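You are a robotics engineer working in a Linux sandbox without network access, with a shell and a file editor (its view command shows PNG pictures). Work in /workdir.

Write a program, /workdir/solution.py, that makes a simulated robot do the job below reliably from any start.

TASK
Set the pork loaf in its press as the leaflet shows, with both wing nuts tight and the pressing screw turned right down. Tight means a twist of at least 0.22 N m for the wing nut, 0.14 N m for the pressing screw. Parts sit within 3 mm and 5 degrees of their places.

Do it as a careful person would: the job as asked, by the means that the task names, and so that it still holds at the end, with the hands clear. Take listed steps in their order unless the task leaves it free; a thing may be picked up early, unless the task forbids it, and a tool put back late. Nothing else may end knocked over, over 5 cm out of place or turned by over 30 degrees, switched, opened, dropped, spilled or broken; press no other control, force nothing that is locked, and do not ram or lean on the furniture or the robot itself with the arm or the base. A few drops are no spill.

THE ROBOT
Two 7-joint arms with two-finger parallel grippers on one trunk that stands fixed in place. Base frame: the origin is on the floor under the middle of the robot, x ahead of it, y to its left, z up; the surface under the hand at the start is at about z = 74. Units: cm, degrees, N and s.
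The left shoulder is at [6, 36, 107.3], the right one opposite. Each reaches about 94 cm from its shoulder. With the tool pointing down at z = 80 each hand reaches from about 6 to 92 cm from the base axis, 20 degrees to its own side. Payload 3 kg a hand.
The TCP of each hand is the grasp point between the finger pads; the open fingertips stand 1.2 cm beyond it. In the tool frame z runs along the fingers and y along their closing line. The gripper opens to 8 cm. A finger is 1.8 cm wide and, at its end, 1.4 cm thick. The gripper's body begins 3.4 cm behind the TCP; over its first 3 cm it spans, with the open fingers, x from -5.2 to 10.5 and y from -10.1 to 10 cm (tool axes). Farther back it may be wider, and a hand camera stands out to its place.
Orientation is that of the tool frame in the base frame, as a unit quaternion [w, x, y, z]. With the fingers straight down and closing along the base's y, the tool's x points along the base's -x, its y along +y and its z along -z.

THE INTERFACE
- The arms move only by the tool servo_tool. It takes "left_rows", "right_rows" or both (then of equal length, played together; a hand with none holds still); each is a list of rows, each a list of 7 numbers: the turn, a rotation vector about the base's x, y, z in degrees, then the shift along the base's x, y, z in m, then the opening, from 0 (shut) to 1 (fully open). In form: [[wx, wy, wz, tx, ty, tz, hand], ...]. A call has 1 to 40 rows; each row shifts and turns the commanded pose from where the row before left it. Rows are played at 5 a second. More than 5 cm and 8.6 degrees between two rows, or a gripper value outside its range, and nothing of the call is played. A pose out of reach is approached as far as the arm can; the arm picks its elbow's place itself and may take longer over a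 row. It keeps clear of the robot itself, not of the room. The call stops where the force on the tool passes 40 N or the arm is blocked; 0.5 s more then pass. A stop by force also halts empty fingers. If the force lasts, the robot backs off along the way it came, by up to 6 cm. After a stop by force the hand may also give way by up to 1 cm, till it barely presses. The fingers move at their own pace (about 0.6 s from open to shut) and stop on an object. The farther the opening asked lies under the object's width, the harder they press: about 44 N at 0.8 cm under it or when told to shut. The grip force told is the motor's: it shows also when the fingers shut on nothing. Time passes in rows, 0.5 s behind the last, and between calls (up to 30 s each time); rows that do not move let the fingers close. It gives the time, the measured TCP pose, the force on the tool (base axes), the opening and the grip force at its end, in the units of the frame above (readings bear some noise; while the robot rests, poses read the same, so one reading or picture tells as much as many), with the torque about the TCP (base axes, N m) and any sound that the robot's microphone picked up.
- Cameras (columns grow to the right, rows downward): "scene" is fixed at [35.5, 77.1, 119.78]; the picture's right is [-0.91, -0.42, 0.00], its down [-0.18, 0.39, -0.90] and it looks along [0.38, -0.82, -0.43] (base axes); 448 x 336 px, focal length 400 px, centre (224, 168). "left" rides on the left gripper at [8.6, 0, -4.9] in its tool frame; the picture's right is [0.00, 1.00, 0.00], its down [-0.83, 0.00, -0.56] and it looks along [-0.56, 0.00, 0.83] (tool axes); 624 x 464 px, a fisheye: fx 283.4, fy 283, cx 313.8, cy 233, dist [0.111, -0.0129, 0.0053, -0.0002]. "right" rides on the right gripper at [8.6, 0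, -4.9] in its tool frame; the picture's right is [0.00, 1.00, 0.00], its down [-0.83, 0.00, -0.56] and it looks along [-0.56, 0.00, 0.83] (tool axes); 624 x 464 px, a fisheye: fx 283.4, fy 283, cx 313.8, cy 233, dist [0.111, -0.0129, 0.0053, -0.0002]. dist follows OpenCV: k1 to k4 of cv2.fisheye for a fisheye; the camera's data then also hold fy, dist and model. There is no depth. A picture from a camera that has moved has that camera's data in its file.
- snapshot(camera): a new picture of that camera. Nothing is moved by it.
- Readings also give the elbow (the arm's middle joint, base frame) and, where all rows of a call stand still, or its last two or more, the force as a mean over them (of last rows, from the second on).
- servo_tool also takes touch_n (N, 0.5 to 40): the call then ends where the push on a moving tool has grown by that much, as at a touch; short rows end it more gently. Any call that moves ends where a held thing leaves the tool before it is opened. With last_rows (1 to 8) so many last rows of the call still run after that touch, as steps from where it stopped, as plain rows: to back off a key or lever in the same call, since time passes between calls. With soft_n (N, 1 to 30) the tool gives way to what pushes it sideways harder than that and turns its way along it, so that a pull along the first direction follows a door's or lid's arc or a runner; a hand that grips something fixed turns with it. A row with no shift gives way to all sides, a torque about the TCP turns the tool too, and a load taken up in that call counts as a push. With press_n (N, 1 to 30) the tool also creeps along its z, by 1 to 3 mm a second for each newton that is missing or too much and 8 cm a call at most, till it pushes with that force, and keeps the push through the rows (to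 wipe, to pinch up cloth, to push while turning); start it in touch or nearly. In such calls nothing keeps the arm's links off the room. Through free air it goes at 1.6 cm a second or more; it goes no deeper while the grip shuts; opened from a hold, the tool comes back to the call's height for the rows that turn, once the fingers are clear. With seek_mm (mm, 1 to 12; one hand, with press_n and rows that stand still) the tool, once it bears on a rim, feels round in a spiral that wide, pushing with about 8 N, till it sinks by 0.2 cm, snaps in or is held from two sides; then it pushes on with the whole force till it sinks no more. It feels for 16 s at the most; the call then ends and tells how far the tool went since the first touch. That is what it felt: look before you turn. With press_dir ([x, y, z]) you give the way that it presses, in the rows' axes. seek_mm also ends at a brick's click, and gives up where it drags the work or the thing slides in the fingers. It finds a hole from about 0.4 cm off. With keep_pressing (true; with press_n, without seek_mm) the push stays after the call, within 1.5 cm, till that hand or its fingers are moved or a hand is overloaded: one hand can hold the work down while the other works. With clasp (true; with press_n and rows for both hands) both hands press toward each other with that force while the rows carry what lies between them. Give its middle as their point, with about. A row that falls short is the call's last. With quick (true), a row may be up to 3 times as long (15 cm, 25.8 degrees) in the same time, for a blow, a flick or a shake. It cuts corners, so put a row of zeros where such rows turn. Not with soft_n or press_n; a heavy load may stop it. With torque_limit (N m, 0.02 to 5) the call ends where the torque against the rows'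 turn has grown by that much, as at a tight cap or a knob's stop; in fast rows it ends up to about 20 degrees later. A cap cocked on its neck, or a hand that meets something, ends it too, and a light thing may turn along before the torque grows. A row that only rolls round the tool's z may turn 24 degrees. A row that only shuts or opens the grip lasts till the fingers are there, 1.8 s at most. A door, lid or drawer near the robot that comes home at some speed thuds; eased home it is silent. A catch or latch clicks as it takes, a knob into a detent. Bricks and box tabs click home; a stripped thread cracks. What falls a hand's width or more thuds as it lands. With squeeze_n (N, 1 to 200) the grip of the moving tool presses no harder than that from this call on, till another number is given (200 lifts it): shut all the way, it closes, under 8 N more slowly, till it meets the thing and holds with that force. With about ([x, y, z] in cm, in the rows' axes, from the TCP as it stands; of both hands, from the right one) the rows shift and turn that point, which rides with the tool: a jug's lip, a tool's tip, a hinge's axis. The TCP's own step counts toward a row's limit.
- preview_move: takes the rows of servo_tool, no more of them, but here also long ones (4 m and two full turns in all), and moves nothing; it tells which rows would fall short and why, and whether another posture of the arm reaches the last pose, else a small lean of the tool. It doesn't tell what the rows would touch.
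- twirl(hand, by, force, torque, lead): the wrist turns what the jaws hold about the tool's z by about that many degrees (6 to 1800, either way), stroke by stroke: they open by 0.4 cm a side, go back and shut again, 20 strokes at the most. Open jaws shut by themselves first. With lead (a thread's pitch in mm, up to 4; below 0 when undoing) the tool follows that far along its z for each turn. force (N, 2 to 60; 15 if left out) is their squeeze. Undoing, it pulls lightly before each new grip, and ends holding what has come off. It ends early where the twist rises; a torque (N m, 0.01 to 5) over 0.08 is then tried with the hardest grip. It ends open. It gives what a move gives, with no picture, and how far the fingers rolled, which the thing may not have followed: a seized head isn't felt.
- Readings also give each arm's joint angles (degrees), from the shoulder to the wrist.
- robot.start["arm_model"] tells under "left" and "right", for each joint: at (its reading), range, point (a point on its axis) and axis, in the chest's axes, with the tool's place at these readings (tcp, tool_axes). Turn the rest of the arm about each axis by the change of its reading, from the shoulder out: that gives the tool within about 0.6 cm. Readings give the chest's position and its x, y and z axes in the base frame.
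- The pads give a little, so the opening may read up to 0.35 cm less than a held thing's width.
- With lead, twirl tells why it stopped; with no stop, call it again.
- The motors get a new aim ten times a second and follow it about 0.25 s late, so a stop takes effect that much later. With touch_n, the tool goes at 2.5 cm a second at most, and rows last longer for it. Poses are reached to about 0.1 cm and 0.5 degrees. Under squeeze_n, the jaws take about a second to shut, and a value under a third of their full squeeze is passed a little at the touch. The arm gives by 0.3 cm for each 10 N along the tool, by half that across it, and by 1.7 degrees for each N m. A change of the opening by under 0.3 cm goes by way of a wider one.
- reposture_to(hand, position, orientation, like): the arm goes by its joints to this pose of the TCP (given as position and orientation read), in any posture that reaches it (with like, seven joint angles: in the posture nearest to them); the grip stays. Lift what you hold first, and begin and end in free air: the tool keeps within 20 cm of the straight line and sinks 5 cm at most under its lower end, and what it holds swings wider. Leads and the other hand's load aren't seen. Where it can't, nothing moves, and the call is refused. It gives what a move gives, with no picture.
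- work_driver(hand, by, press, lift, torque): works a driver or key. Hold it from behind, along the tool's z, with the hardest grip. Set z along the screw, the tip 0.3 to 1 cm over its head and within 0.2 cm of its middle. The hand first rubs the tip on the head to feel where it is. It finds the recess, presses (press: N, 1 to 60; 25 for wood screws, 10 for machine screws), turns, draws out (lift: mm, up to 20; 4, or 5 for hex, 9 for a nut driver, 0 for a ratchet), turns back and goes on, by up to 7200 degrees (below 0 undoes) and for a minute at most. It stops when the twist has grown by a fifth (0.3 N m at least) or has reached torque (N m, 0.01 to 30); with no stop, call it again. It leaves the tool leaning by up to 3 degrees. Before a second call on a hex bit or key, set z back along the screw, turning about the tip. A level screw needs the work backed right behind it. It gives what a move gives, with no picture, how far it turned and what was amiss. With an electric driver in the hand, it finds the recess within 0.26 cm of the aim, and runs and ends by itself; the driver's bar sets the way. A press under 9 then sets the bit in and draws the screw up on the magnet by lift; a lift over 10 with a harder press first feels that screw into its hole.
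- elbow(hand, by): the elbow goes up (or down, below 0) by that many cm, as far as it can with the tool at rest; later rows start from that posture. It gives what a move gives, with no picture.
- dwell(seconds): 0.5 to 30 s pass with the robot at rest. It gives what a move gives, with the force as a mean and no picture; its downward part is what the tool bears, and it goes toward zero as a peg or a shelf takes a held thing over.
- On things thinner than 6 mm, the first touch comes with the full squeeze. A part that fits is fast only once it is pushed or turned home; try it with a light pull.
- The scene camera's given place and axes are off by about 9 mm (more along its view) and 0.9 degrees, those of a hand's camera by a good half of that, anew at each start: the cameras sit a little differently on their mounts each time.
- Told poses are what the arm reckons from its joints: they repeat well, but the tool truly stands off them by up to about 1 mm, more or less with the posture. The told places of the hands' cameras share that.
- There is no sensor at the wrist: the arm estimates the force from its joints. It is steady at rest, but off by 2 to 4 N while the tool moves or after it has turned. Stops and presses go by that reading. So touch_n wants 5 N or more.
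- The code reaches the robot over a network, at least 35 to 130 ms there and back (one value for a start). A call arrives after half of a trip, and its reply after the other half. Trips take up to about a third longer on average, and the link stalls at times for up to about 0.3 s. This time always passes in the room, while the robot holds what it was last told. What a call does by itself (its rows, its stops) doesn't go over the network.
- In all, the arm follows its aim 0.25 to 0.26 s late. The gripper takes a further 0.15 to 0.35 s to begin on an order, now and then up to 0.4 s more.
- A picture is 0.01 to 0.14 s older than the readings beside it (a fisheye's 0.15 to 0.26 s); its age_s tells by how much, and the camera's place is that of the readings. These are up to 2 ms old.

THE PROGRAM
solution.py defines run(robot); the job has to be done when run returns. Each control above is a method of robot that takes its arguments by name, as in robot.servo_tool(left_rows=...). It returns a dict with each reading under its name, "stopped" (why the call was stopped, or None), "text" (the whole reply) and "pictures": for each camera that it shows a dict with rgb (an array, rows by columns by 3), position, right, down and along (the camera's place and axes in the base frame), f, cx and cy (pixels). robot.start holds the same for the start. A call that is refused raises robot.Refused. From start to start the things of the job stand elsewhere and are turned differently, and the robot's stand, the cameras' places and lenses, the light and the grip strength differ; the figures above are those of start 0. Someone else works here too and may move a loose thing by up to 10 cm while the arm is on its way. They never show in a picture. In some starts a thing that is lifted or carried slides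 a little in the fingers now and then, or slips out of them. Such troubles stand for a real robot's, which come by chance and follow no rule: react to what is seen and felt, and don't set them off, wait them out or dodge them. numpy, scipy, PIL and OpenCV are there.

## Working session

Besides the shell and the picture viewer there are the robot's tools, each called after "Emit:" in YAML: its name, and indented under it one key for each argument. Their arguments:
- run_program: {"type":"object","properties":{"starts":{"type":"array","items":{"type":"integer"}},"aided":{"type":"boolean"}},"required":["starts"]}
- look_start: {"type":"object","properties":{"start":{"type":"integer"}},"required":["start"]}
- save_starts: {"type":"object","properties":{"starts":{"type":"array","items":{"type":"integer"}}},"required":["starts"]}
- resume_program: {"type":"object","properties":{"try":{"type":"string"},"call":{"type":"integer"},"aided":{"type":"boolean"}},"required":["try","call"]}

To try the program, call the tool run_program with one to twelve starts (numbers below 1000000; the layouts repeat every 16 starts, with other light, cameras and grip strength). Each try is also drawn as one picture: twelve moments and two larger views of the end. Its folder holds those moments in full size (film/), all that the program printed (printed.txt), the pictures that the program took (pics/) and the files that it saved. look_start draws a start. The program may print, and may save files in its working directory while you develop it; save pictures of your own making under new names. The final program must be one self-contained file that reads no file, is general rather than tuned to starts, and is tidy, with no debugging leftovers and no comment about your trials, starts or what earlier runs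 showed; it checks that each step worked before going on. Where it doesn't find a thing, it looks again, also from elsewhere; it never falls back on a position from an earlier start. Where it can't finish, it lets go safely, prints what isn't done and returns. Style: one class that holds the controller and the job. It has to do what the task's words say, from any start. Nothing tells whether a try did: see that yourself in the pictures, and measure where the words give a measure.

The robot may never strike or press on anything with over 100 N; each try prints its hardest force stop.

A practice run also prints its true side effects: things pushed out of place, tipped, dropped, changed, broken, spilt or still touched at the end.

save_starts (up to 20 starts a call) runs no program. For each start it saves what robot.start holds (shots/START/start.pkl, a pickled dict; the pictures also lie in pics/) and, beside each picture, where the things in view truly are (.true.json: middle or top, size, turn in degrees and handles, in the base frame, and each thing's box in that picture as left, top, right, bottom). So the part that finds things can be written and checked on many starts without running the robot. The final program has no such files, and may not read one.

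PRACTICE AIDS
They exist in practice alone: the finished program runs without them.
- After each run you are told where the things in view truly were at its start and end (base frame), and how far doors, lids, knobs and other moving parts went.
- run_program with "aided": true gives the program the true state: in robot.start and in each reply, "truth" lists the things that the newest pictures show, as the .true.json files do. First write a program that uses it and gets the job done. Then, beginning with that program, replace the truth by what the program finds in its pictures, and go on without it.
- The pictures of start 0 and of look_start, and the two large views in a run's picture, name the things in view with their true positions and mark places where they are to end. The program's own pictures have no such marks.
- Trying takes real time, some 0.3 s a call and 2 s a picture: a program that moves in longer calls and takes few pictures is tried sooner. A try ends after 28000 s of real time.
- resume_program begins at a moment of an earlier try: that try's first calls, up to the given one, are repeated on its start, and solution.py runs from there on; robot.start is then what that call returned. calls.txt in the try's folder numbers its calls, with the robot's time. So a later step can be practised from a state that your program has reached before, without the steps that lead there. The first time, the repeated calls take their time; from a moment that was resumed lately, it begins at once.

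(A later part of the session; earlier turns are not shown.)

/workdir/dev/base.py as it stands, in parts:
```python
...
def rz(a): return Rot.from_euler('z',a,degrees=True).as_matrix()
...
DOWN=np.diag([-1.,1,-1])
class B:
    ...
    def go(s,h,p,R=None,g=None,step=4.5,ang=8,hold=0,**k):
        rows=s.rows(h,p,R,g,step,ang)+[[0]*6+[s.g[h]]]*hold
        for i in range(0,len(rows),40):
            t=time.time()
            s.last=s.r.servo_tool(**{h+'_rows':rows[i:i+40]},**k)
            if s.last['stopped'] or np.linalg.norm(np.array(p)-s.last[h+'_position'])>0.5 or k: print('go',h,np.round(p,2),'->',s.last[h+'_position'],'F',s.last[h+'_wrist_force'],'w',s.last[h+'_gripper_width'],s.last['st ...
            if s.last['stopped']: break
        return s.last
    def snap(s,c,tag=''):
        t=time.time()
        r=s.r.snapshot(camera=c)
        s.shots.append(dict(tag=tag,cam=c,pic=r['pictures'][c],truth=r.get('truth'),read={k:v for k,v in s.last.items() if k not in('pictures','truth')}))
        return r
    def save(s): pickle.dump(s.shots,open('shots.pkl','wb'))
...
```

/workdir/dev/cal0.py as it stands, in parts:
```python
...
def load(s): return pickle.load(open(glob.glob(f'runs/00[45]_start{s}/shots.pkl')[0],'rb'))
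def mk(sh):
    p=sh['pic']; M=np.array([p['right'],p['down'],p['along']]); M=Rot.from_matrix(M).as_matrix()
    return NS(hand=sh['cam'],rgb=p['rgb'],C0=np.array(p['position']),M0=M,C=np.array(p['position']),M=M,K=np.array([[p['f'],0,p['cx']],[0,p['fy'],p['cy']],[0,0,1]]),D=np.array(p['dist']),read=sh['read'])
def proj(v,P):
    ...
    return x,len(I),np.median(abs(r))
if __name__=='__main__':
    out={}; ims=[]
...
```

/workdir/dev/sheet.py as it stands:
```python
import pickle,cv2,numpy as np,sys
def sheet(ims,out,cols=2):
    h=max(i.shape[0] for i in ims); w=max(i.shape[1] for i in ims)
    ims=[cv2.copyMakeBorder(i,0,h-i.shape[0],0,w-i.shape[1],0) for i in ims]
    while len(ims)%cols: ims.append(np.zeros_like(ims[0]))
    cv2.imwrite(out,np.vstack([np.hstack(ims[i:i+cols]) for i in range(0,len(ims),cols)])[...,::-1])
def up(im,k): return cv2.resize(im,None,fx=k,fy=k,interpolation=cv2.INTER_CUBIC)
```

View /workdir/v/a.png

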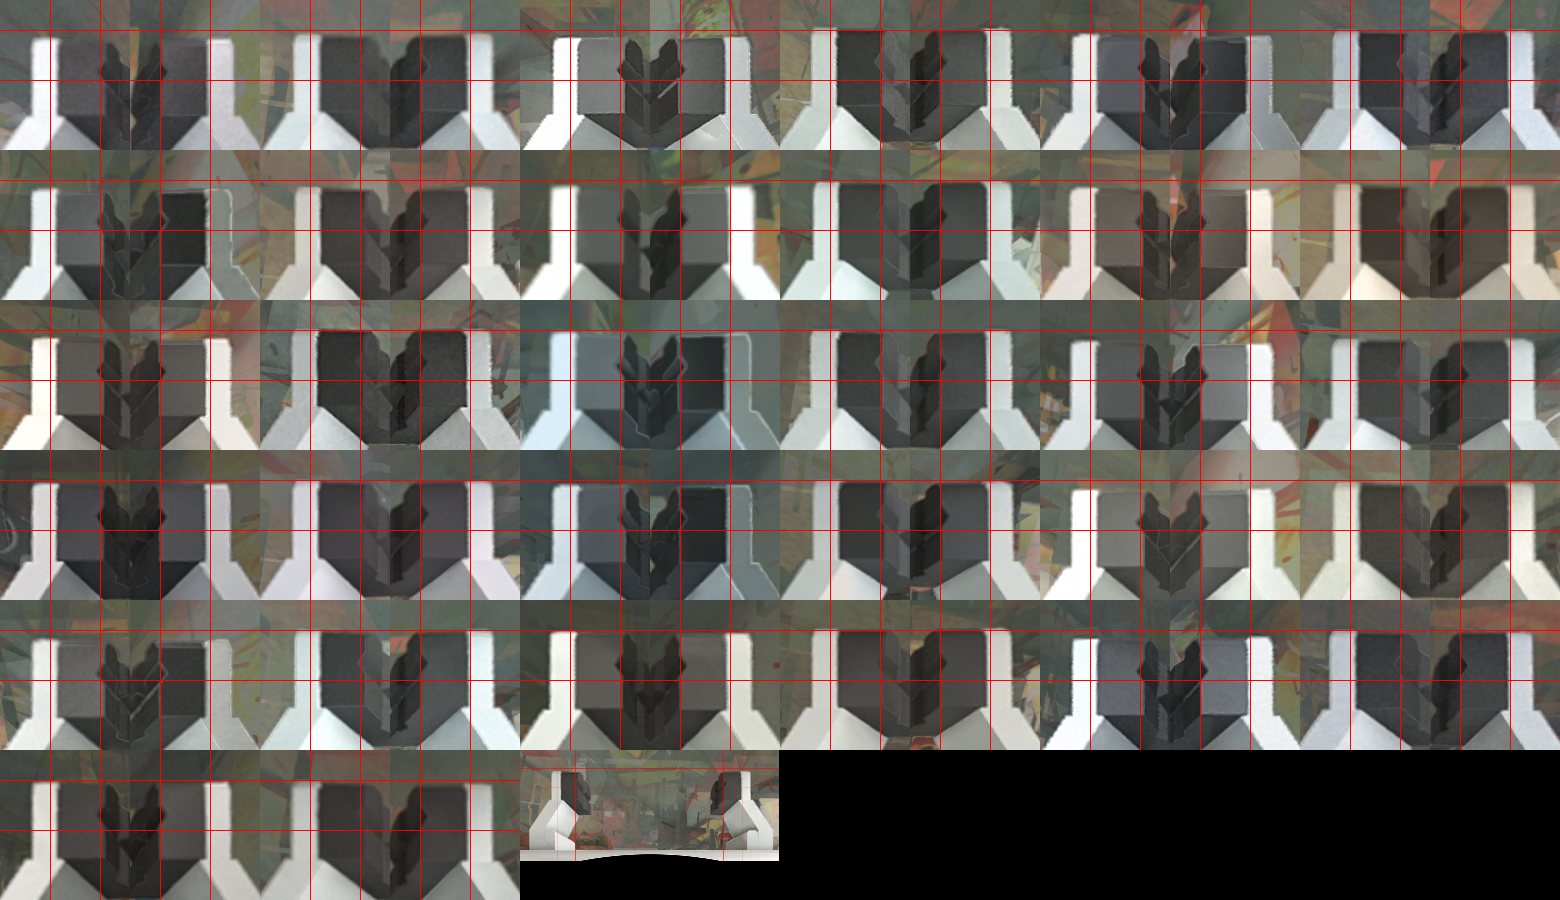

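```bash
cd /workdir
mkdir -p src && cat > src/10_shapes.py <<'EOF'


# ---------------------------------------------------------------- poses

def pose(position=(0, 0, 0), rotation=None):
    matrix = np.eye(4)
    matrix[:3, 3] = position
    if rotation is not None:
        matrix[:3, :3] = rotation
    return matrix


def spin(vector):
    """Rotation matrix of a rotation vector in degrees."""
    return Rotation.from_rotvec(np.array(vector, float), degrees=True).as_matrix()


def about_x(angle):
    return spin([angle, 0, 0])


def about_y(angle):
    return spin([0, angle, 0])


def about_z(angle):
    return spin([0, 0, angle])


def turn_of(rotation):
    """Rotation vector of a rotation matrix, in degrees."""
    return Rotation.from_matrix(rotation).as_rotvec(degrees=True)


def unit(vectors):
    vectors = np.asarray(vectors, float)
    return vectors / (np.linalg.norm(vectors, axis=-1, keepdims=True) + 1e-12)


def carried(frame, points):
    return np.asarray(points) @ frame[:3, :3].T + frame[:3, 3]


def inverse(frame):
    return pose(-frame[:3, :3].T @ frame[:3, 3], frame[:3, :3].T)


def shifted(frame, by):
    return pose(frame[:3, 3] + by, frame[:3, :3])


def angle_between(a, b):
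    return float(np.degrees(np.arccos(np.clip(unit(a) @ unit(b), -1, 1))))


def swing(a, b):
    """The least rotation that takes direction a to direction b."""
    axis = np.cross(a, b)
    if np.linalg.norm(axis) < 1e-9:
        axis = np.cross(a, [0.6, 0.8, 0.1])
    return spin(unit(axis) * angle_between(a, b))


def heading(vector):
    return float(np.degrees(np.arctan2(vector[1], vector[0])))


# ---------------------------------------------------------------- shapes

def box(x, y, z):
    """Corners of a box; a single number is a half width."""
    spans = [(-s, s) if np.isscalar(s) else s for s in (x, y, z)]
    return np.array(list(itertools.product(*spans)), float)


def circle(radius, z, x=0.0, y=0.0, count=32):
    angles = (np.arange(count) + 0.5) * 2 * np.pi / count
    return np.column_stack([x + radius * np.cos(angles), y + radius * np.sin(angles),
                            np.full(count, z)])


def turned(profile, x=0.0, y=0.0, count=32):
    """Corners of a body of revolution with a profile of (radius, height) pairs."""
    return np.vstack([circle(radius, z, x, y, count) for radius, z in profile])


def rounded(x, y, z, radius):
    ball = unit([d for d in itertools.product((-1, 0, 1), repeat=3) if any(d)])
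    core = box(x - radius, y - radius, (z[0] + radius, z[1] - radius))
    return (core[:, None] + radius * ball).reshape(-1, 3)


def hull_edges(corners):
    """Face planes of a convex solid, and its edges as (start, end, normal, normal)."""
    hull = ConvexHull(corners)
    edges = []
    for face, neighbours in enumerate(hull.neighbors):
        for corner, other in enumerate(neighbours):
            normals = hull.equations[[face, other], :3]
            if face < other and normals[0] @ normals[1] < 0.9999:
                ends = corners[np.delete(hull.simplices[face], corner)]
                edges.append(np.vstack([ends, normals]))
    return np.unique(hull.equations.round(6), axis=0), edges


def shape(solids, holes=(), spacing=0.25):
    """A union of convex solids with points along its edges, for fitting to pictures.

    holes are the rims of round holes: (radius, x, y, z, +1 or -1 for the side they face).
    """
    planes, edges = [], []
    for corners in solids:
        faces, lines = hull_edges(corners)
        planes.append(faces)
        edges += lines
    for radius, x, y, z, side in holes:
        rim = circle(radius, z, x, y, max(16, int(radius * 16)))
        edges += [np.array([a, b, [0, 0, side], [0, 0, side]])
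                  for a, b in zip(rim, np.roll(rim, 1, 0))]
    samples, lengths = [], []
    for a, b, first, second in edges:
        length = np.linalg.norm(b - a)
        count = max(1, round(length / spacing))
        for step in (np.arange(count) + 0.5) / count:
            samples.append([a + step * (b - a), (b - a) / length, first, second])
            lengths.append(length / count)
    points, tangents, first, second = np.array(samples).transpose(1, 0, 2)
    agreement = (first * second).sum(1)
    corners = np.vstack(solids)
    middle = (corners.min(0) + corners.max(0)) / 2
    return Record(planes=planes, points=points, tangents=tangents, first=first, second=second,
                  sharp=(agreement < 0.5) | (agreement > 0.9999), lengths=np.array(lengths),
                  corners=corners, middle=middle,
                  radius=np.linalg.norm(corners - middle, axis=1).max())


def hidden(body, points, eye):
    """Which points the body hides from the eye, all in the body's frame."""
    covered = np.zeros(len(points), bool)
    sights = eye - points
    for planes in body.planes:
        height = points @ planes[:, :3].T + planes[:, 3] + 0.02
        slope = sights @ planes[:, :3].T
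        crossing = -height / np.where(np.abs(slope) < 1e-9, 1e-9, slope)
        enter = np.where(slope < 0, crossing, 0).max(1)
        leave = np.where(slope >= 0, crossing, 1).min(1)
        covered |= enter < leave
    return covered


def gap_to(body, points):
    """About how far the points are outside the body, in its frame."""
    return np.min([(points @ planes[:, :3].T + planes[:, 3]).max(-1) for planes in body.planes], 0)
EOF
cat > src/20_vision.py <<'EOF'


# ---------------------------------------------------------------- pictures

def make_view(picture, hand, tool, width):
    """A fisheye picture with its camera, its colours and its map of colour gradients."""
    axes = Rotation.from_matrix([picture["right"], picture["down"], picture["along"]]).as_matrix()
    rgb = np.asarray(picture["rgb"])
    smooth = cv2.GaussianBlur(rgb.astype(np.float32), (0, 0), 0.7)
    smooth *= 110 / max(20.0, np.median(smooth[60:-120, 100:-100]))
    dx = cv2.Scharr(smooth, -1, 1, 0, scale=1 / 32)
    dy = cv2.Scharr(smooth, -1, 0, 1, scale=1 / 32)
    tensor = np.dstack([(dx * dx).mean(2), (dx * dy).mean(2), (dy * dy).mean(2)])
    noise = np.sqrt(np.percentile((tensor[..., 0] + tensor[..., 2])[60:-120, 100:-100], 30))
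    eye = np.array(picture["position"], float)
    return Record(hand=hand, rgb=rgb, colour=smooth, tensor=tensor, noise=noise, tool=tool,
                  width=width, told_eye=eye, told_axes=axes, eye=eye, axes=axes,
                  focal=np.array([picture["f"], picture["fy"]]),
                  centre=np.array([picture["cx"], picture["cy"]]),
                  bend=np.array([1, *picture["dist"]])[::-1])


def correct_view(view, error):
    """Apply a camera's mounting error: a shift and a turn in the camera's axes."""
    view.eye = view.told_eye + error[:3] @ view.told_axes
    view.axes = spin(error[3:]) @ view.told_axes


def project(view, points):
    """Pixels of points, and whether they fall inside the picture."""
    local = (points - view.eye) @ view.axes.T
    off_axis = np.hypot(local[..., 0], local[..., 1]) + 1e-9
    angle = np.arctan2(off_axis, local[..., 2])
    scale = angle * np.polyval(view.bend, angle * angle) / off_axis
    pixels = local[..., :2] * scale[..., None] * view.focal + view.centre
    rows, columns = view.rgb.shape[:2]
    inside = ((angle < 1.05) & (pixels[..., 0] > 4) & (pixels[..., 0] < columns - 5)
              & (pixels[..., 1] > 4) & (pixels[..., 1] < rows - 5))
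    return pixels, inside


def sight_lines(view, pixels):
    """Unit directions of pixels in the camera's axes."""
    flat = (pixels - view.centre) / view.focal
    radius = np.linalg.norm(flat, axis=-1, keepdims=True) + 1e-9
    angles = np.linspace(0, 1.5, 600)
    angle = np.interp(radius, angles * np.polyval(view.bend, angles ** 2), angles)
    return np.concatenate([flat * np.sin(angle) / radius, np.cos(angle)], -1)


def sample(image, pixels, how=cv2.INTER_LINEAR):
    return cv2.remap(image, pixels.astype(np.float32), None, how, borderMode=cv2.BORDER_REPLICATE)


def outline(body, frame, view, others=(), limit=260):
    """The body's edge points that the view can see: places, pixels and normals in the picture."""
    eye = carried(inverse(frame), view.eye)
    sights = eye - body.points
    first, second = (body.first * sights).sum(1) > 0, (body.second * sights).sum(1) > 0
    chosen = np.flatnonzero((first != second) | (body.sharp & first))
    points = carried(frame, body.points[chosen])
    pixels, seen = project(view, points)
    steps = project(view, points + 0.05 * body.tangents[chosen] @ frame[:3, :3].T)[0] - pixels
    spans = np.linalg.norm(steps, axis=1) / 0.05 * body.lengths[chosen]
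    seen &= ~hidden(body, body.points[chosen], eye)
    for other, place in [(hand_shape(round(view.width, 1)), view.tool), *others]:
        back = inverse(place)
        seen[seen] = ~hidden(other, carried(back, points[seen]), carried(back, view.eye))
    covered = np.cumsum(spans * seen)
    if len(covered) == 0 or covered[-1] < 20:
        return np.zeros((0, 3)), np.zeros((0, 2)), np.zeros((0, 2))
    count = int(min(limit, covered[-1] / 2))
    picks = np.unique(np.searchsorted(covered, (np.arange(count) + 0.5) * covered[-1] / count))
    return points[picks], pixels[picks], unit(steps[picks, ::-1] * [1, -1])


def edge_profiles(view, pixels, normals, offsets):
    """Gradient across each point's edge along its normal, and how much of an edge that is (0-1)."""
    tensor = sample(view.tensor, pixels[:, None] + offsets[:, None] * normals[:, None],
                    cv2.INTER_CUBIC)
    nx, ny = normals[:, :1], normals[:, 1:]
    across = tensor[..., 0] * nx * nx + 2 * tensor[..., 1] * nx * ny + tensor[..., 2] * ny * ny
    along = tensor[..., 0] + tensor[..., 2] - across
    clean = np.maximum(across - 3 * np.maximum(along, 0), 0)
    return np.sqrt(np.maximum(across, 0)), clean / (clean + (1.5 + 1.5 * view.noise) ** 2)


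def edge_peaks(view, pixels, normals, reach, count=6):
    """The strongest edges near each point along its normal: their offsets and weights."""
    offsets = np.arange(-reach, reach + 0.1, 0.5)
    slope, weight = edge_profiles(view, pixels, normals, offsets)
    before, here, after = slope[:, :-2], slope[:, 1:-1], slope[:, 2:]
    weight = weight[:, 1:-1] * ((here > before) & (here >= after))
    bias = 0.25 * (after - before) / np.maximum(2 * here - before - after, 1e-6)
    best = np.argsort(-weight, 1)[:, :count]
    return (np.take_along_axis(offsets[1:-1] + np.clip(bias, -0.3, 0.3), best, 1),
            np.take_along_axis(weight, best, 1))


def nudged(frame, pivot, step):
    """The frame shifted by step[:3] and turned by step[3:] degrees about the pivot."""
    turn = spin(step[3:])
    return pose(pivot + step[:3] + turn @ (frame[:3, 3] - pivot), turn @ frame[:3, :3])


def edge_terms(body, frame, views, others, pivot, reach):
    """For all seen edge points: how a small move shifts them, and the edges found near them."""
    terms = []
    for index, view in enumerate(views):
        points, pixels, normals = outline(body, frame, view, others)
        if len(points):
            rates = np.column_stack([((project(view, points + 0.01 * axis)[0] - pixels)
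                                      * normals).sum(1) / 0.01 for axis in np.eye(3)])
            rates = np.hstack([rates, np.radians(np.cross(points - pivot, rates))])
            terms.append((rates, *edge_peaks(view, pixels, normals, reach),
                          np.full(len(points), index)))
    return [np.concatenate(column) for column in zip(*terms)]


def best_move(rates, offsets, weights, spread, reach):
    """The move within the spread that lays most points on edges, by narrowing random search."""
    random = np.random.default_rng(0)
    keep = random.permutation(len(rates))[:350]
    rates, offsets, weights = rates[keep] @ spread, offsets[keep], weights[keep]
    grid = np.arange(-reach - 2, reach + 2.1, 0.5)
    rows = np.arange(len(rates)) * len(grid)
    moves = random.normal(size=(1500, spread.shape[1]))
    moves[0] = 0
    for blur, jitter in ((2.0, 0.4), (1.5, 0.2), (1.0, 0.1), (0.8, 0.05), (0.8, 0.0)):
        closeness = np.exp(-0.5 * ((grid[:, None] - offsets[:, None]) / blur) ** 2)
        table = (weights[:, None] * closeness).max(2).ravel()
        cells = np.clip((moves @ rates.T - grid[0]) * 2 + 0.5, 0, len(grid) - 1).astype(int)
        merit = table[cells + rows].mean(1) - 0.004 * (moves ** 2).sum(1)
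        elite = moves[np.argsort(-merit)[:30]]
        children = np.repeat(elite, 20, 0)
        moves = np.vstack([elite, children + jitter * random.normal(size=children.shape)])
    return spread @ elite[0]


def fit(body, frame, views, spread, others=(), pivot=None):
    """Fit a body's pose to the edges in the views.

    spread is a 6 x n matrix whose columns are the likely moves (cm and degrees, about the
    pivot). Gives the pose, the share of its edges that is seen, and that share in each view.
    """
    pivot = carried(frame, body.middle) if pivot is None else pivot
    start, move = frame, np.zeros(spread.shape[1])
    terms = edge_terms(body, frame, views, others, pivot, 3)
    if not terms:
        return Record(frame=frame, score=0.0, shares=np.full(len(views), np.nan))
    sway = np.percentile(np.linalg.norm(terms[0] @ spread, axis=1), 80)
    if sway > 1.2:
        reach = int(min(2.5 * sway + 2, 24))
        terms = edge_terms(body, frame, views, others, pivot, reach)
        move = np.linalg.pinv(spread) @ best_move(*terms[:3], spread, reach)
    for blur in (1.5, 1.0, 0.7):
        frame = nudged(start, pivot, spread @ move)
        terms = edge_terms(body, frame, views, others, pivot + (spread @ move)[:3], 4)
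        if not terms:
            return Record(frame=frame, score=0.0, shares=np.full(len(views), np.nan))
        rates, offsets, weights, owners = terms
        rates, step = rates @ spread, np.zeros_like(move)
        for _ in range(6):
            near = weights * np.exp(-0.5 * ((offsets - (rates @ step)[:, None]) / blur) ** 2)
            pull = near / (near.sum(1, keepdims=True) + 0.2) * TRUST / blur ** 2
            step = np.linalg.solve((rates.T * pull.sum(1)) @ rates + np.eye(len(move)),
                                   rates.T @ (pull * offsets).sum(1) - move)
        move = move + step
    support = (weights * np.exp(-0.5 * (offsets - (rates @ step)[:, None]) ** 2)).max(1)
    shares = np.array([support[owners == index].mean() if np.any(owners == index) else np.nan
                       for index in range(len(views))])
    return Record(frame=nudged(start, pivot, spread @ move), score=support.mean(), shares=shares)


def leeway(shift, turn, axes=None):
    """Spread for fit: likely shifts (cm) and turns (degrees) along the given axes."""
    axes = np.eye(3) if axes is None else axes
    return block_diag(axes * np.maximum(shift, 1e-3), axes * np.maximum(turn, 1e-3))
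EOF
cat > src/00_head.py <<'EOF'
"""Sets a wrapped pork loaf in its screw press, with two arms and their hand cameras.

Lengths are in cm, angles in degrees, forces in N. Poses are 4 x 4 matrices in the base frame.
"""
import functools
import itertools
from types import SimpleNamespace as Record

import cv2
import numpy as np
from scipy import ndimage
from scipy.linalg import block_diag
from scipy.optimize import least_squares
from scipy.spatial import ConvexHull
from scipy.spatial.transform import Rotation

TRUST = 0.3                     # weight of one edge point against what is expected of a pose
EOF
cat > src/15_parts.py <<'EOF'


@functools.cache
def hand_shape(width):
    """What the gripper hides from its own camera, in the tool frame."""
    solids = [box(2.6, 10.2, (-10, -3.2))]
    for side in (-1, 1):
        inner = width / 2 - 0.2
        finger = [box(1.05, (inner, inner + 1.8), (-0.9, 1.15)),
                  np.vstack([box(1.1, (inner + 0.5, inner + 1.8), (-0.9, -0.8)),
                             box(1.3, (inner + 0.5, inner + 3.2), (-3.4, -2.2))])]
        solids += [corners * [1, side, 1] for corners in finger]
    return shape(solids, spacing=2.0)
EOF
cat > dev/env.py <<'EOF'
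import sys,glob,pickle,json,time; sys.path.insert(0,'/workdir/dev')
from sheet import *
np.set_printoptions(linewidth=200,suppress=True,precision=2)
for f in sorted(glob.glob('/workdir/src/[0-4]*.py')): exec(compile(open(f).read(),f,'exec'))
CAL=pickle.load(open('/workdir/dev/cal.pkl','rb'))
RC=np.array([[0,1,0],[-.8272,0,-.5619],[-.5619,0,.8272]])
def views_of(path,s):
    out=[]
    for sh in pickle.load(open(glob.glob(path)[0]+'/shots.pkl','rb')):
        h=sh['cam']; p=sh['pic']
        R=Rotation.from_matrix(np.array([p['right'],p['down'],p['along']]).T@RC).as_matrix()
        v=make_view(p,h,pose(p['position']-R@[8.6,0,-4.9],R),sh['read'][h+'_gripper_width']); v.tag=sh['tag']
        correct_view(v,CAL[s][:6] if h=='left' else CAL[s][6:12]); out.append(v)
    return out
def survey_of(s): return views_of(f'/workdir/runs/00[45]_start{s}',s)
def truth_of(s):
    out=[];seen=set()
    for c in ['scene','left','right']:
        for t in json.load(open(f'/workdir/shots/{s}/pics/000_{c}.true.json'))['things']:
            k=(t['name'],tuple(t['centre']))
            if k not in seen: seen.add(k); out.append(t)
    return out
def overlay(body,frame,v,size=300,others=(),margin=1.25):
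    P,px,n=outline(body,frame,v,others,limit=400)
    if len(px)==0: return np.zeros((size,size,3),np.uint8)
    c=(px.min(0)+px.max(0))/2; r=(px.max(0)-px.min(0)).max()/2*margin+4; k=size/2/r
    im=cv2.warpAffine(v.rgb,np.array([[k,0,size/2-k*c[0]],[0,k,size/2-k*c[1]]]),(size,size),flags=cv2.INTER_CUBIC)
    for q in (px-c)*k+size/2: cv2.circle(im,(int(q[0]*16),int(q[1]*16)),12,(0,255,255),-1,cv2.LINE_AA,4)
    return im
def ortho(v,frame,w,h,k=100,cx=0,cy=0,grid=True):
    X,Y=np.meshgrid(cx+np.arange(-w/2,w/2,1/k),cy-np.arange(-h/2,h/2,1/k))
    im=sample(v.rgb,project(v,carried(frame,np.stack([X,Y,0*X],-1)))[0],cv2.INTER_CUBIC)
    if grid:
        m=((abs(X-np.round(X/grid)*grid)<.5/k+1e-6)|(abs(Y-np.round(Y/grid)*grid)<.5/k+1e-6)); im[m]=im[m]//2+np.array([0,127,127],np.uint8)
    return im
EOF
cat > dev/meas.py <<'EOF'
from env import *
def wing(p):
    w=np.array([[x,y,z] for x,z in [(.5,p['w0']),(.9,p['w0']),(p['wx'],p['w1']),(p['wx'],p['wz']),(p['w2'],p['wz']),(.5,p['w3'])] for y in(-p['wt'],p['wt'])])
    return [w,w*[-1,1,1]]
M=dict(
 foot=(dict(L=9.5,W=5,h=1.,ro=3.35,ri=3.,rh=1.6,rr=.4,rx=7.,top=16.),lambda p:shape([box(p['L'],p['W'],(0,p['h'])),turned([(p['ro'],p['h']),(p['ro'],p['rh'])])]+[turned([(p['rr'],p['h']),(p['rr'],p['top']-.1),(p['rr']-.1,p['top'])],x) for x in(-p['rx'],p['rx'])],[(p['ri'],0,0,p['rh'],1)])),
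 mould=(dict(r=2.88,ri=2.6,h=9.),lambda p:shape([turned([(p['r'],0),(p['r'],p['h'])],count=48)],[(p['ri'],0,0,p['h'],1)])),
 loaf=(dict(r=2.35,c=.5,h=7.8),lambda p:shape([turned([(p['r']-p['c'],0),(p['r']-.3*p['c'],.3*p['c']),(p['r'],p['c']),(p['r'],p['h']-p['c']),(p['r']-.3*p['c'],p['h']-.3*p['c']),(p['r']-p['c'],p['h'])])])),
 plunger=(dict(r=2.5,t=.4,rs=.9,h=3.),lambda p:shape([turned([(p['r'],0),(p['r'],p['t'])],count=48),turned([(p['rs'],p['t']),(p['rs'],p['h']-.1),(p['rs']-.1,p['h'])])])),
 tube=(dict(r=.9,ri=.45,h=12.),lambda p:shape([turned([(p['r'],0),(p['r'],p['h'])])],[(p['ri'],0,0,p['h'],1)])),
 bar=(dict(L=8.8,W=1.4,h=1.2,rx=7.,r=.45,rm=.55),lambda p:shape([box(p['L'],p['W'],(0,p['h']))],[(p['r'],p['rx'],0,p['h'],1),(p['r'],-p['rx'],0,p['h'],1),(p['rm'],0,0,p['h'],1)])),
 nut=(dict(r=.9,h=1.,ri=.4,w0=.3,wx=2.1,w1=1.5,wz=2.3,w2=1.5,w3=1.,wt=.22),lambda p:shape([turned([(p['r'],0),(p['r'],p['h'])])]+wing(p),[(p['ri'],0,0,p['h'],1)],.12)),
 screw=(dict(rs=.5,z1=2.2,rc=.9,z2=4.6,L=2.6,W=.65,h=6.,c=.3),lambda p:shape([turned([(p['rs']-.1,0),(p['rs'],.1),(p['rs'],p['z1'])]),turned([(p['rc'],p['z1']),(p['rc'],p['z2'])]),rounded(p['L'],p['W'],(p['z2'],p['h']),p['c'])],(),.15)))
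NAME={'press foot':'foot','steel mould':'mould','wrapped pork loaf':'loaf','press plunger':'plunger','cross bar':'bar','spacer tube':'tube','wing nut':'nut','pressing screw':'screw'}
if __name__=='__main__':
  data={s:survey_of(s)+(views_of('/workdir/runs/00[23]_start%d'%s,s) if s in(0,3) else []) for s in(0,3,12,2)}
  ims=[]
  for k,(p,make) in M.items():
    inst=[]
    for s,V in data.items():
        for t in truth_of(s):
            if NAME.get(t['name'])==k and t['tilt']==0:
                F=pose([*t['centre'][:2],t['foot_top_z'][0]],about_z(t['yaw']))
                vs=sorted([v for v in V if project(v,F[:3,3])[1] and v.tag!='end'],key=lambda v:np.linalg.norm(v.eye-F[:3,3]))[:5]
                inst.append([F,vs,F.copy()])
    p=dict(p); keys=list(p)
    for it in range(4):
        b=make(p); A=[];y=[];W=[]
        for I in inst: r=fit(b,I[0],I[1],leeway([.1,.1,.01],[.01,.01,1])); I[0]=r.frame; I.append(r.score)
        alt=[make({**p,q:p[q]+.02}) for q in keys]
        for F,vs,*_ in inst:
            for v in vs:
                P,px,n=outline(b,F,v)
                if not len(P): continue
                o,w=edge_peaks(v,px,n,4); w=w*np.exp(-.5*(o/(2 if it<2 else 1.2))**2); j=w.argmax(1); o=o[np.arange(len(o)),j]; w=w.max(1)
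                L=carried(inverse(F),P); cols=[]
                from scipy.spatial import cKDTree
                i0=cKDTree(b.points).query(L)[1]
                for a in alt:
                    f=lambda z:np.hstack([z.points,.3*(z.first+z.second)])
                    Q=a.points[cKDTree(f(a)).query(f(b)[i0])[1]]-L; T=b.tangents[i0]; Q-=T*(Q*T).sum(1,keepdims=True)
                    cols.append(((project(v,carried(F,L+Q))[0]-px)*n).sum(1)/.02)
                A.append(np.array(cols).T); y.append(o); W.append(w)
        A,y,W=np.vstack(A),np.concatenate(y),np.concatenate(W)
        d=np.linalg.solve((A.T*W)@A+np.eye(len(keys))*30,A.T@(W*y))
        p={q:p[q]+e for q,e in zip(keys,d)}
    print(k,{q:round(float(e),3) for q,e in p.items()},'score',np.array([I[-1] for I in inst]),'err',np.abs([I[0][:3,3]-I[2][:3,3] for I in inst]).max(0))
    I=min(inst,key=lambda I:np.linalg.norm(I[1][1].eye-I[0][:3,3]))
    ims+=[overlay(make(p),I[0],v,360) for v in I[1][:2]]
  sheet(ims,'v/a.png',4)
EOF
time python3 dev/meas.py
```

```text
foot {'L': 9.445, 'W': 4.945, 'h': 1.094, 'ro': 3.308, 'ri': 3.102, 'rh': 1.587, 'rr': 0.365, 'rx': 7.022, 'top': 16.01} score [0.6  0.6  0.7  0.72] err [0.06 0.11 0.11]
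mould {'r': 2.908, 'ri': 2.555, 'h': 9.021} score [0.68 0.74 0.85] err [0.04 0.06 0.03]
loaf {'r': 2.383, 'c': 0.553, 'h': 7.904} score [0.52 0.57 0.6  0.61] err [0.1  0.1  0.01]
plunger {'r': 2.496, 't': 0.401, 'rs': 0.858, 'h': 2.998} score [0.73 0.77 0.83] err [0.09 0.05 0.02]
tube {'r': 0.88, 'ri': 0.419, 'h': 12.03} score [0.8  0.68 0.81 0.9  0.84 0.81 0.84 0.82] err [0.07 0.06 0.06]
bar {'L': 8.801, 'W': 1.394, 'h': 1.177, 'rx': 6.993, 'r': 0.436, 'rm': 0.548} score [0.87 0.84] err [0.04 0.08 0.01]
nut {'r': 0.895, 'h': 1.233, 'ri': 0.385, 'w0': 0.044, 'wx': 2.016, 'w1': 1.317, 'wz': 2.288, 'w2': 1.345, 'w3': 0.816, 'wt': 0.225} score [0.56 0.63 0.59 0.53 0.63 0.61 0.66 0.63] err [0.15 0.09 0.08]
screw {'rs': 0.426, 'z1': 2.301, 'rc': 0.896, 'z2': 4.48, 'L': 2.579, 'W': 0.691, 'h': 6.066, 'c': 0.474} score [0.59 0.69 0.7 ] err [0.07 0.05 0.02]
real	0m11.294s
user	0m15.477s
sys	0m0.617s
```

View /workdir/v/a.png

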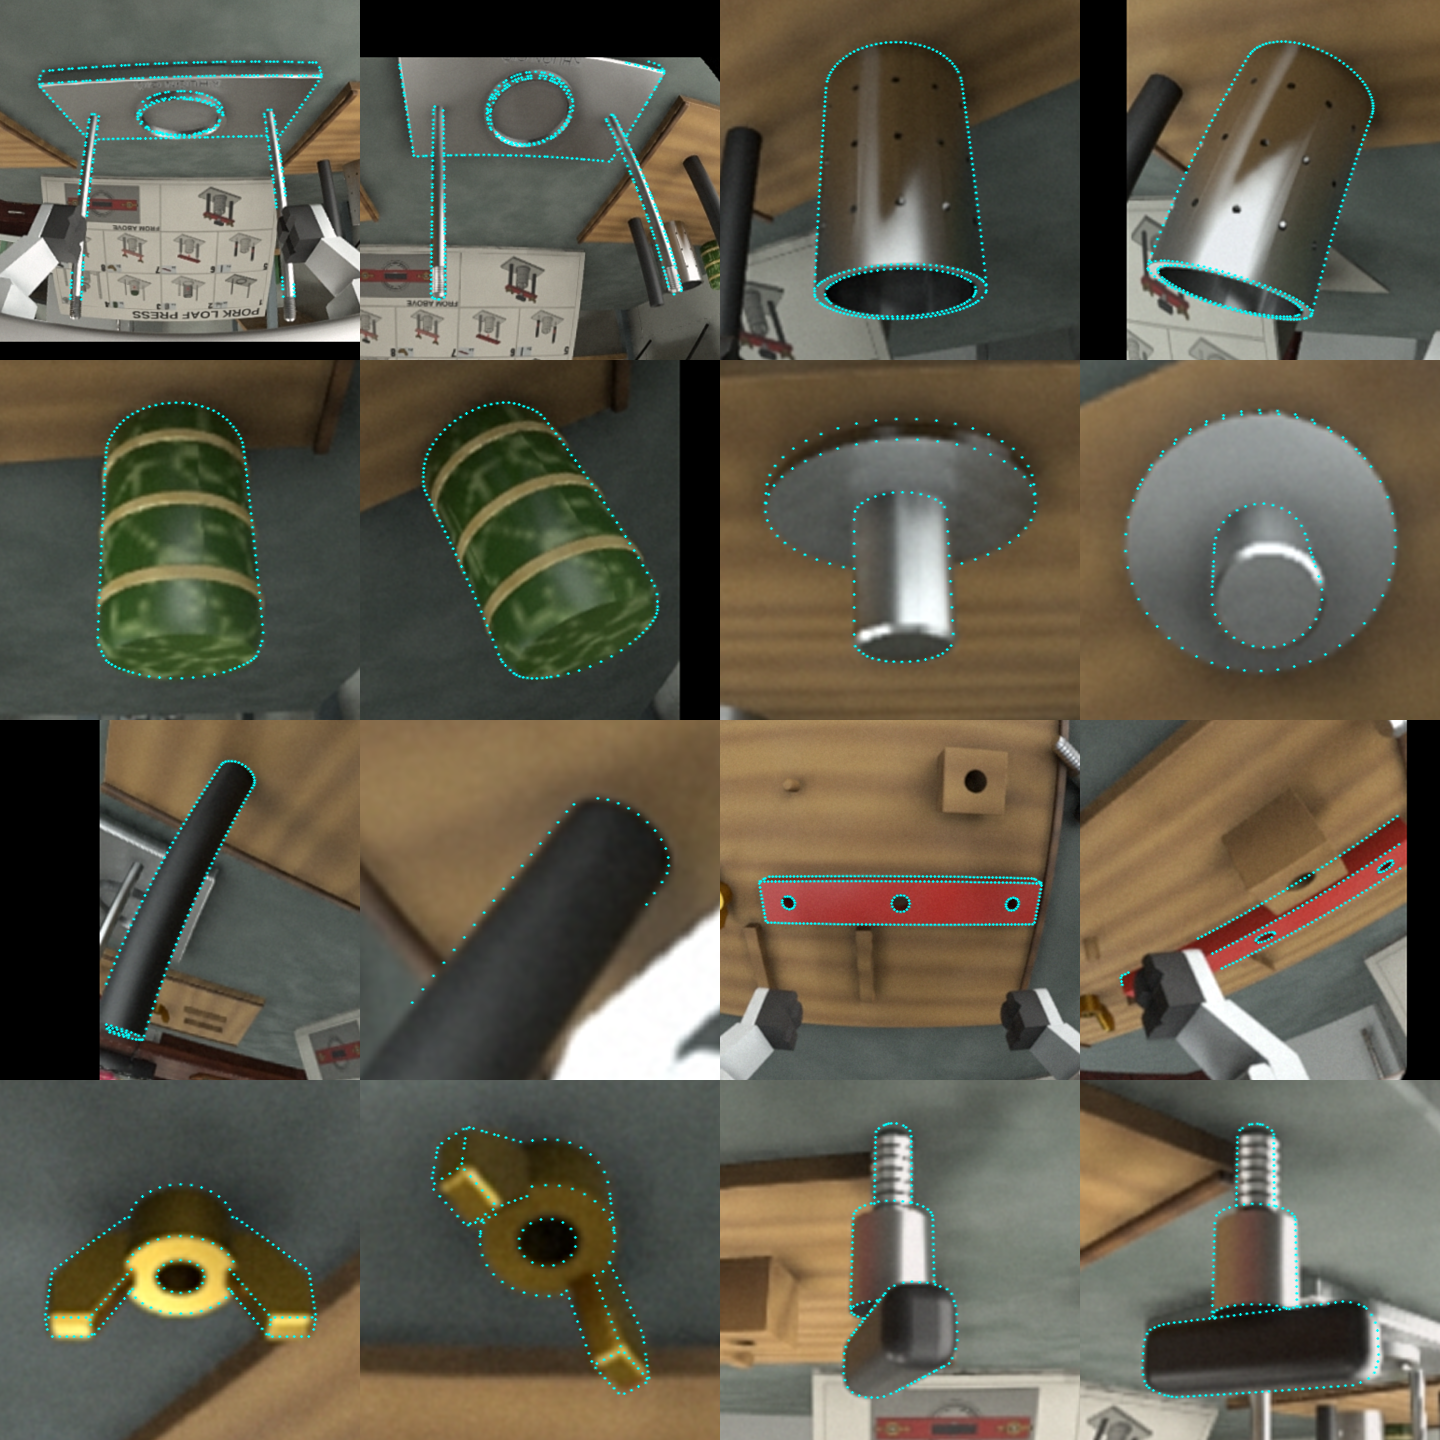

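```bash
cd /workdir && cat > dev/meas2.py <<'EOF'
from env import *
from meas import M
V3={v.tag:v for v in views_of('/workdir/runs/003_start3',3)}; V0={v.tag:v for v in views_of('/workdir/runs/002_start0',0)}
side=about_x(90)
ims=[]
F=pose([69.6,-34.1,74.8],about_z(-154)); p=dict(M['nut'][0],h=1.2,w0=.1,wx=2.05,w1=1.3,w2=1.4)
F=fit(M['nut'][1](p),F,[V3[k] for k in('nut_a','nut_b','nut_c')],leeway([.1,.1,.05],[.01,.01,2])).frame
ims.append(ortho(V3['nut_a'],F@pose([0,.22,0],side),5,3.5,90,0,1.25,.5))
F=pose([54.7,-19.8,74],about_z(168)); F=fit(M['screw'][1](M['screw'][0]),F,[V3[k] for k in('screw_a','screw_b','screw_c')],leeway([.1,.1,.05],[.01,.01,2])).frame
ims.append(ortho(V3['screw_b'],F@pose([0,0,0],about_z(-30)@side),7,7,50,0,3.2,.5))
F=pose([63.6,-1.2,74],about_z(-87))
ims.append(ortho(V3['foot_a'],F@pose([0,0,1.6]),8,8,45,0,0,1))
ims.append(ortho(V3['foot_b'],F@pose([0,0,1.6]),8,8,45,0,0,1))
ims.append(ortho(V3['rod_a'],F@pose([7,0,0],side),3,4,90,0,14.5,.5))
ims.append(ortho(V3['foot_a'],F@pose([0,-3.3,0],side),5,3.5,90,0,1,.5))
sheet(ims,'v/a.png',3)
V=survey_of(12); F=pose([71,-31,74.8],about_z(-90))
a=np.median([ortho(v,F,36,28,22,grid=5) for v in V if v.hand=='right'],0).astype(np.uint8)
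b=np.median([ortho(v,F@pose([0,0,2.6]),36,28,22,grid=5) for v in V if v.hand=='right'],0).astype(np.uint8)
sheet([a,b],'v/b.png',2)
EOF
python3 dev/meas2.py
```

```text
(no output)
```

View /workdir/v/a.png

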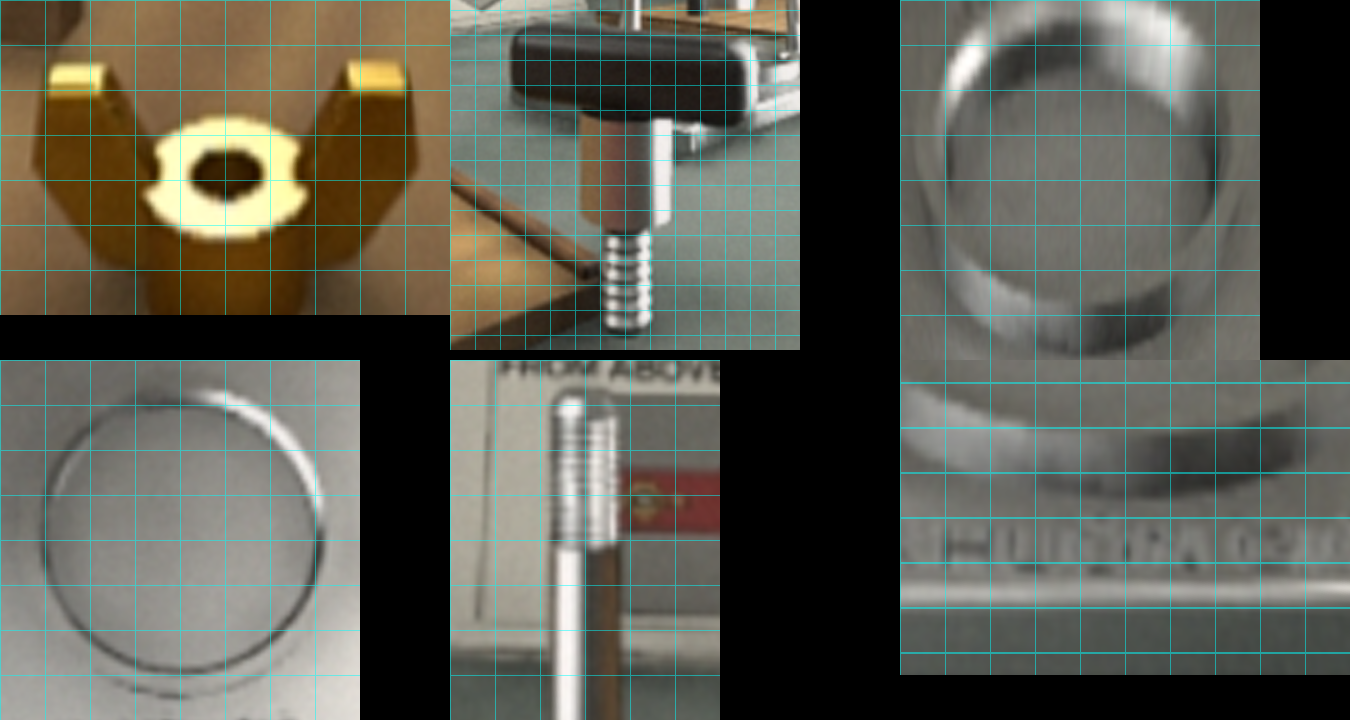

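View /workdir/v/b.png

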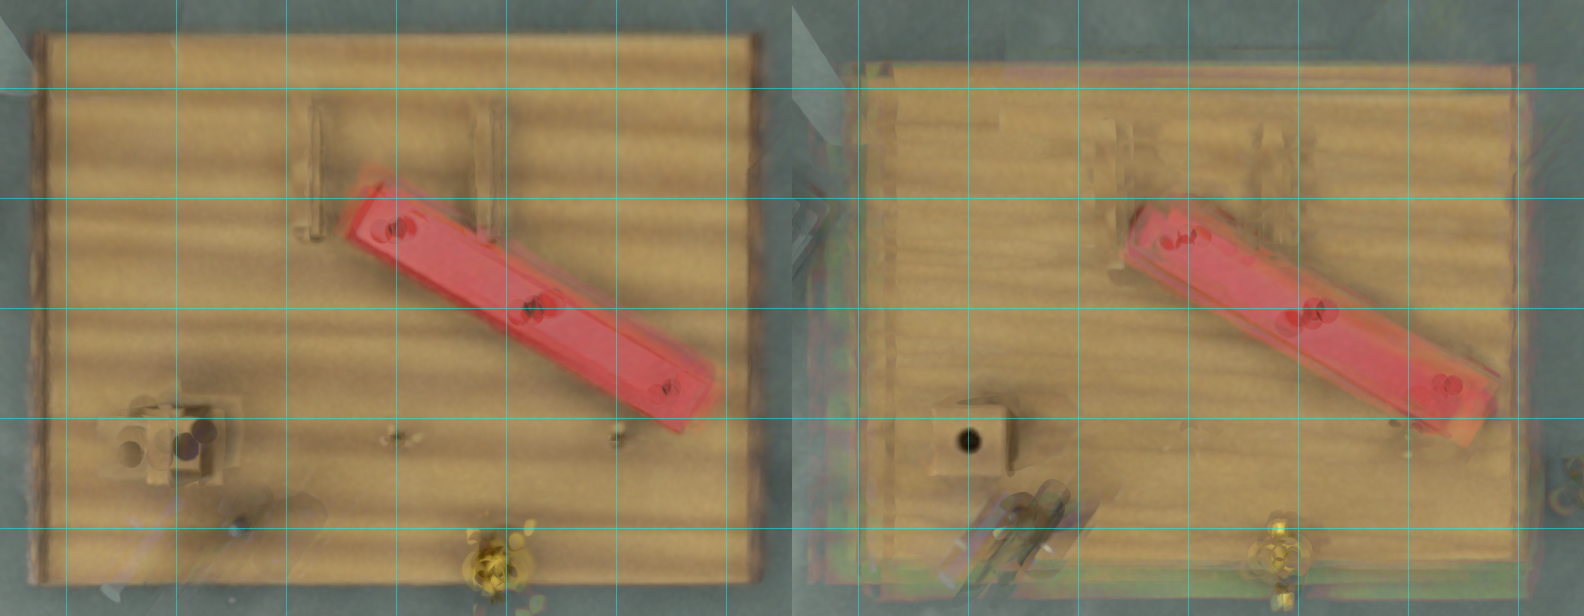

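```bash
cd /workdir
cat dev/base.py - > solution.py <<'EOF'
def st(b,h,tag):
    r=b.last; p,R=b.pose(h)
    print(tag,'p',p.round(2),'rv',Rot.from_matrix(R@DOWN).as_rotvec(degrees=True).round(1),'F',r[h+'_wrist_force'],'T',r[h+'_wrist_torque'][2],'w',r[h+'_gripper_width'],r[h+'_grasp_force'],'t',r['t'],(r['stopped'] or '')[:90],{k:v for k,v in r.items() if 'sound' in k or 'heard' in k})
def rows(b,h,rs,tag,**k):
    b.last=b.r.servo_tool(**{h+'_rows':rs},**k); st(b,h,tag)
def run(robot):
    b=B(robot); h='right'
    b.go('left',[42,42,104],DOWN)
    b.go(h,[69.6,-34.1,84],rz(-64)@DOWN); st(b,h,'arr')
    Z=[0]*6
    rows(b,h,[Z+[1]],'zero'); rows(b,h,[Z+[1]],'zero')
    for i in range(3): rows(b,h,[[0,0,0,.0003,0,0,1]],'+.03x')
    for i in range(3): rows(b,h,[[0,0,0,-.0003,0,0,1]],'-.03x')
    for i in range(2): rows(b,h,[[0,0,0,0,.001,0,1]],'+.1y')
    for i in range(2): rows(b,h,[[.3,0,0,0,-.001,0,1]],'-.1y+.3rx')
    r=robot.preview_move(right_rows=[[0,0,0,0,0,.1,1],[0,0,-90,0,0,0,1],[0,0,0,.3,0,0,1]]); print({k:v for k,v in r.items() if k!='truth'})
    r=robot.preview_move(right_rows=[[0,0,0,0,0,.1,1]]); print({k:v for k,v in r.items() if k!='truth'})
    R=rz(-64)@DOWN
    b.go(h,[69.6,-34.1,80],R,g=.75); b.go(h,[69.6,-34.1,76.6],R,step=1,hold=1); st(b,h,'at nut')
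    rows(b,h,[Z+[0]],'close'); b.g[h]=0
    b.go(h,[69.6,-34.1,95],R); b.snap(h,'nut_in')
    R=rz(150)@DOWN
    b.go(h,[65,-20,95],rz(45)@DOWN)
    for i in range(3): b.go(h,[63.95,-8.19,92.6],R,hold=1); st(b,h,'hover')
    b.snap(h,'nut_hover')
    rows(b,h,[[0,0,0,0,0,-.001,0]]*20,'touch',touch_n=6)
    b.snap(h,'nut_touch')
    for i in range(6):
        rows(b,h,[[0,0,-15,0,0,0,0]]*12,'turn',press_n=5)
        rows(b,h,[Z+[.7]]*4+[[0,0,22.5,0,0,0,.7]]*8+[Z+[0]]*4,'back')
    b.snap(h,'nut_on')
    b.last=robot.twirl(hand=h,by=720,lead=1.25,torque=.3); st(b,h,'twirl'); print(b.last['text'][-700:])
    b.snap(h,'nut_on2')
    b.g[h]=1; p,R=b.pose(h); b.go(h,p+[0,0,8],R)
    R=rz(45)@DOWN
    b.go(h,[63.6,-1.2,100],R); b.go(h,[63.6,-1.2,79],R,step=2); b.go(h,[63.6,-1.2,75.5],R,step=.2,touch_n=6)
    p,_=b.pose(h); b.go(h,p+[0,0,.1],R)
    rows(b,h,[Z+[0]],'close'); b.g[h]=0; b.snap(h,'ring')
    rows(b,h,[[0,0,1,.003,0,0,0]]*20,'drag')
    rows(b,h,[[0,0,1,.003,0,0,0]]*15,'drag')
    rows(b,h,[Z+[1]]*4,'open'); b.g[h]=1;  p,R=b.pose(h); b.go(h,p+[0,0,22],R); b.snap(h,'end')
    b.save()
EOF
```

```text
(no output)
```

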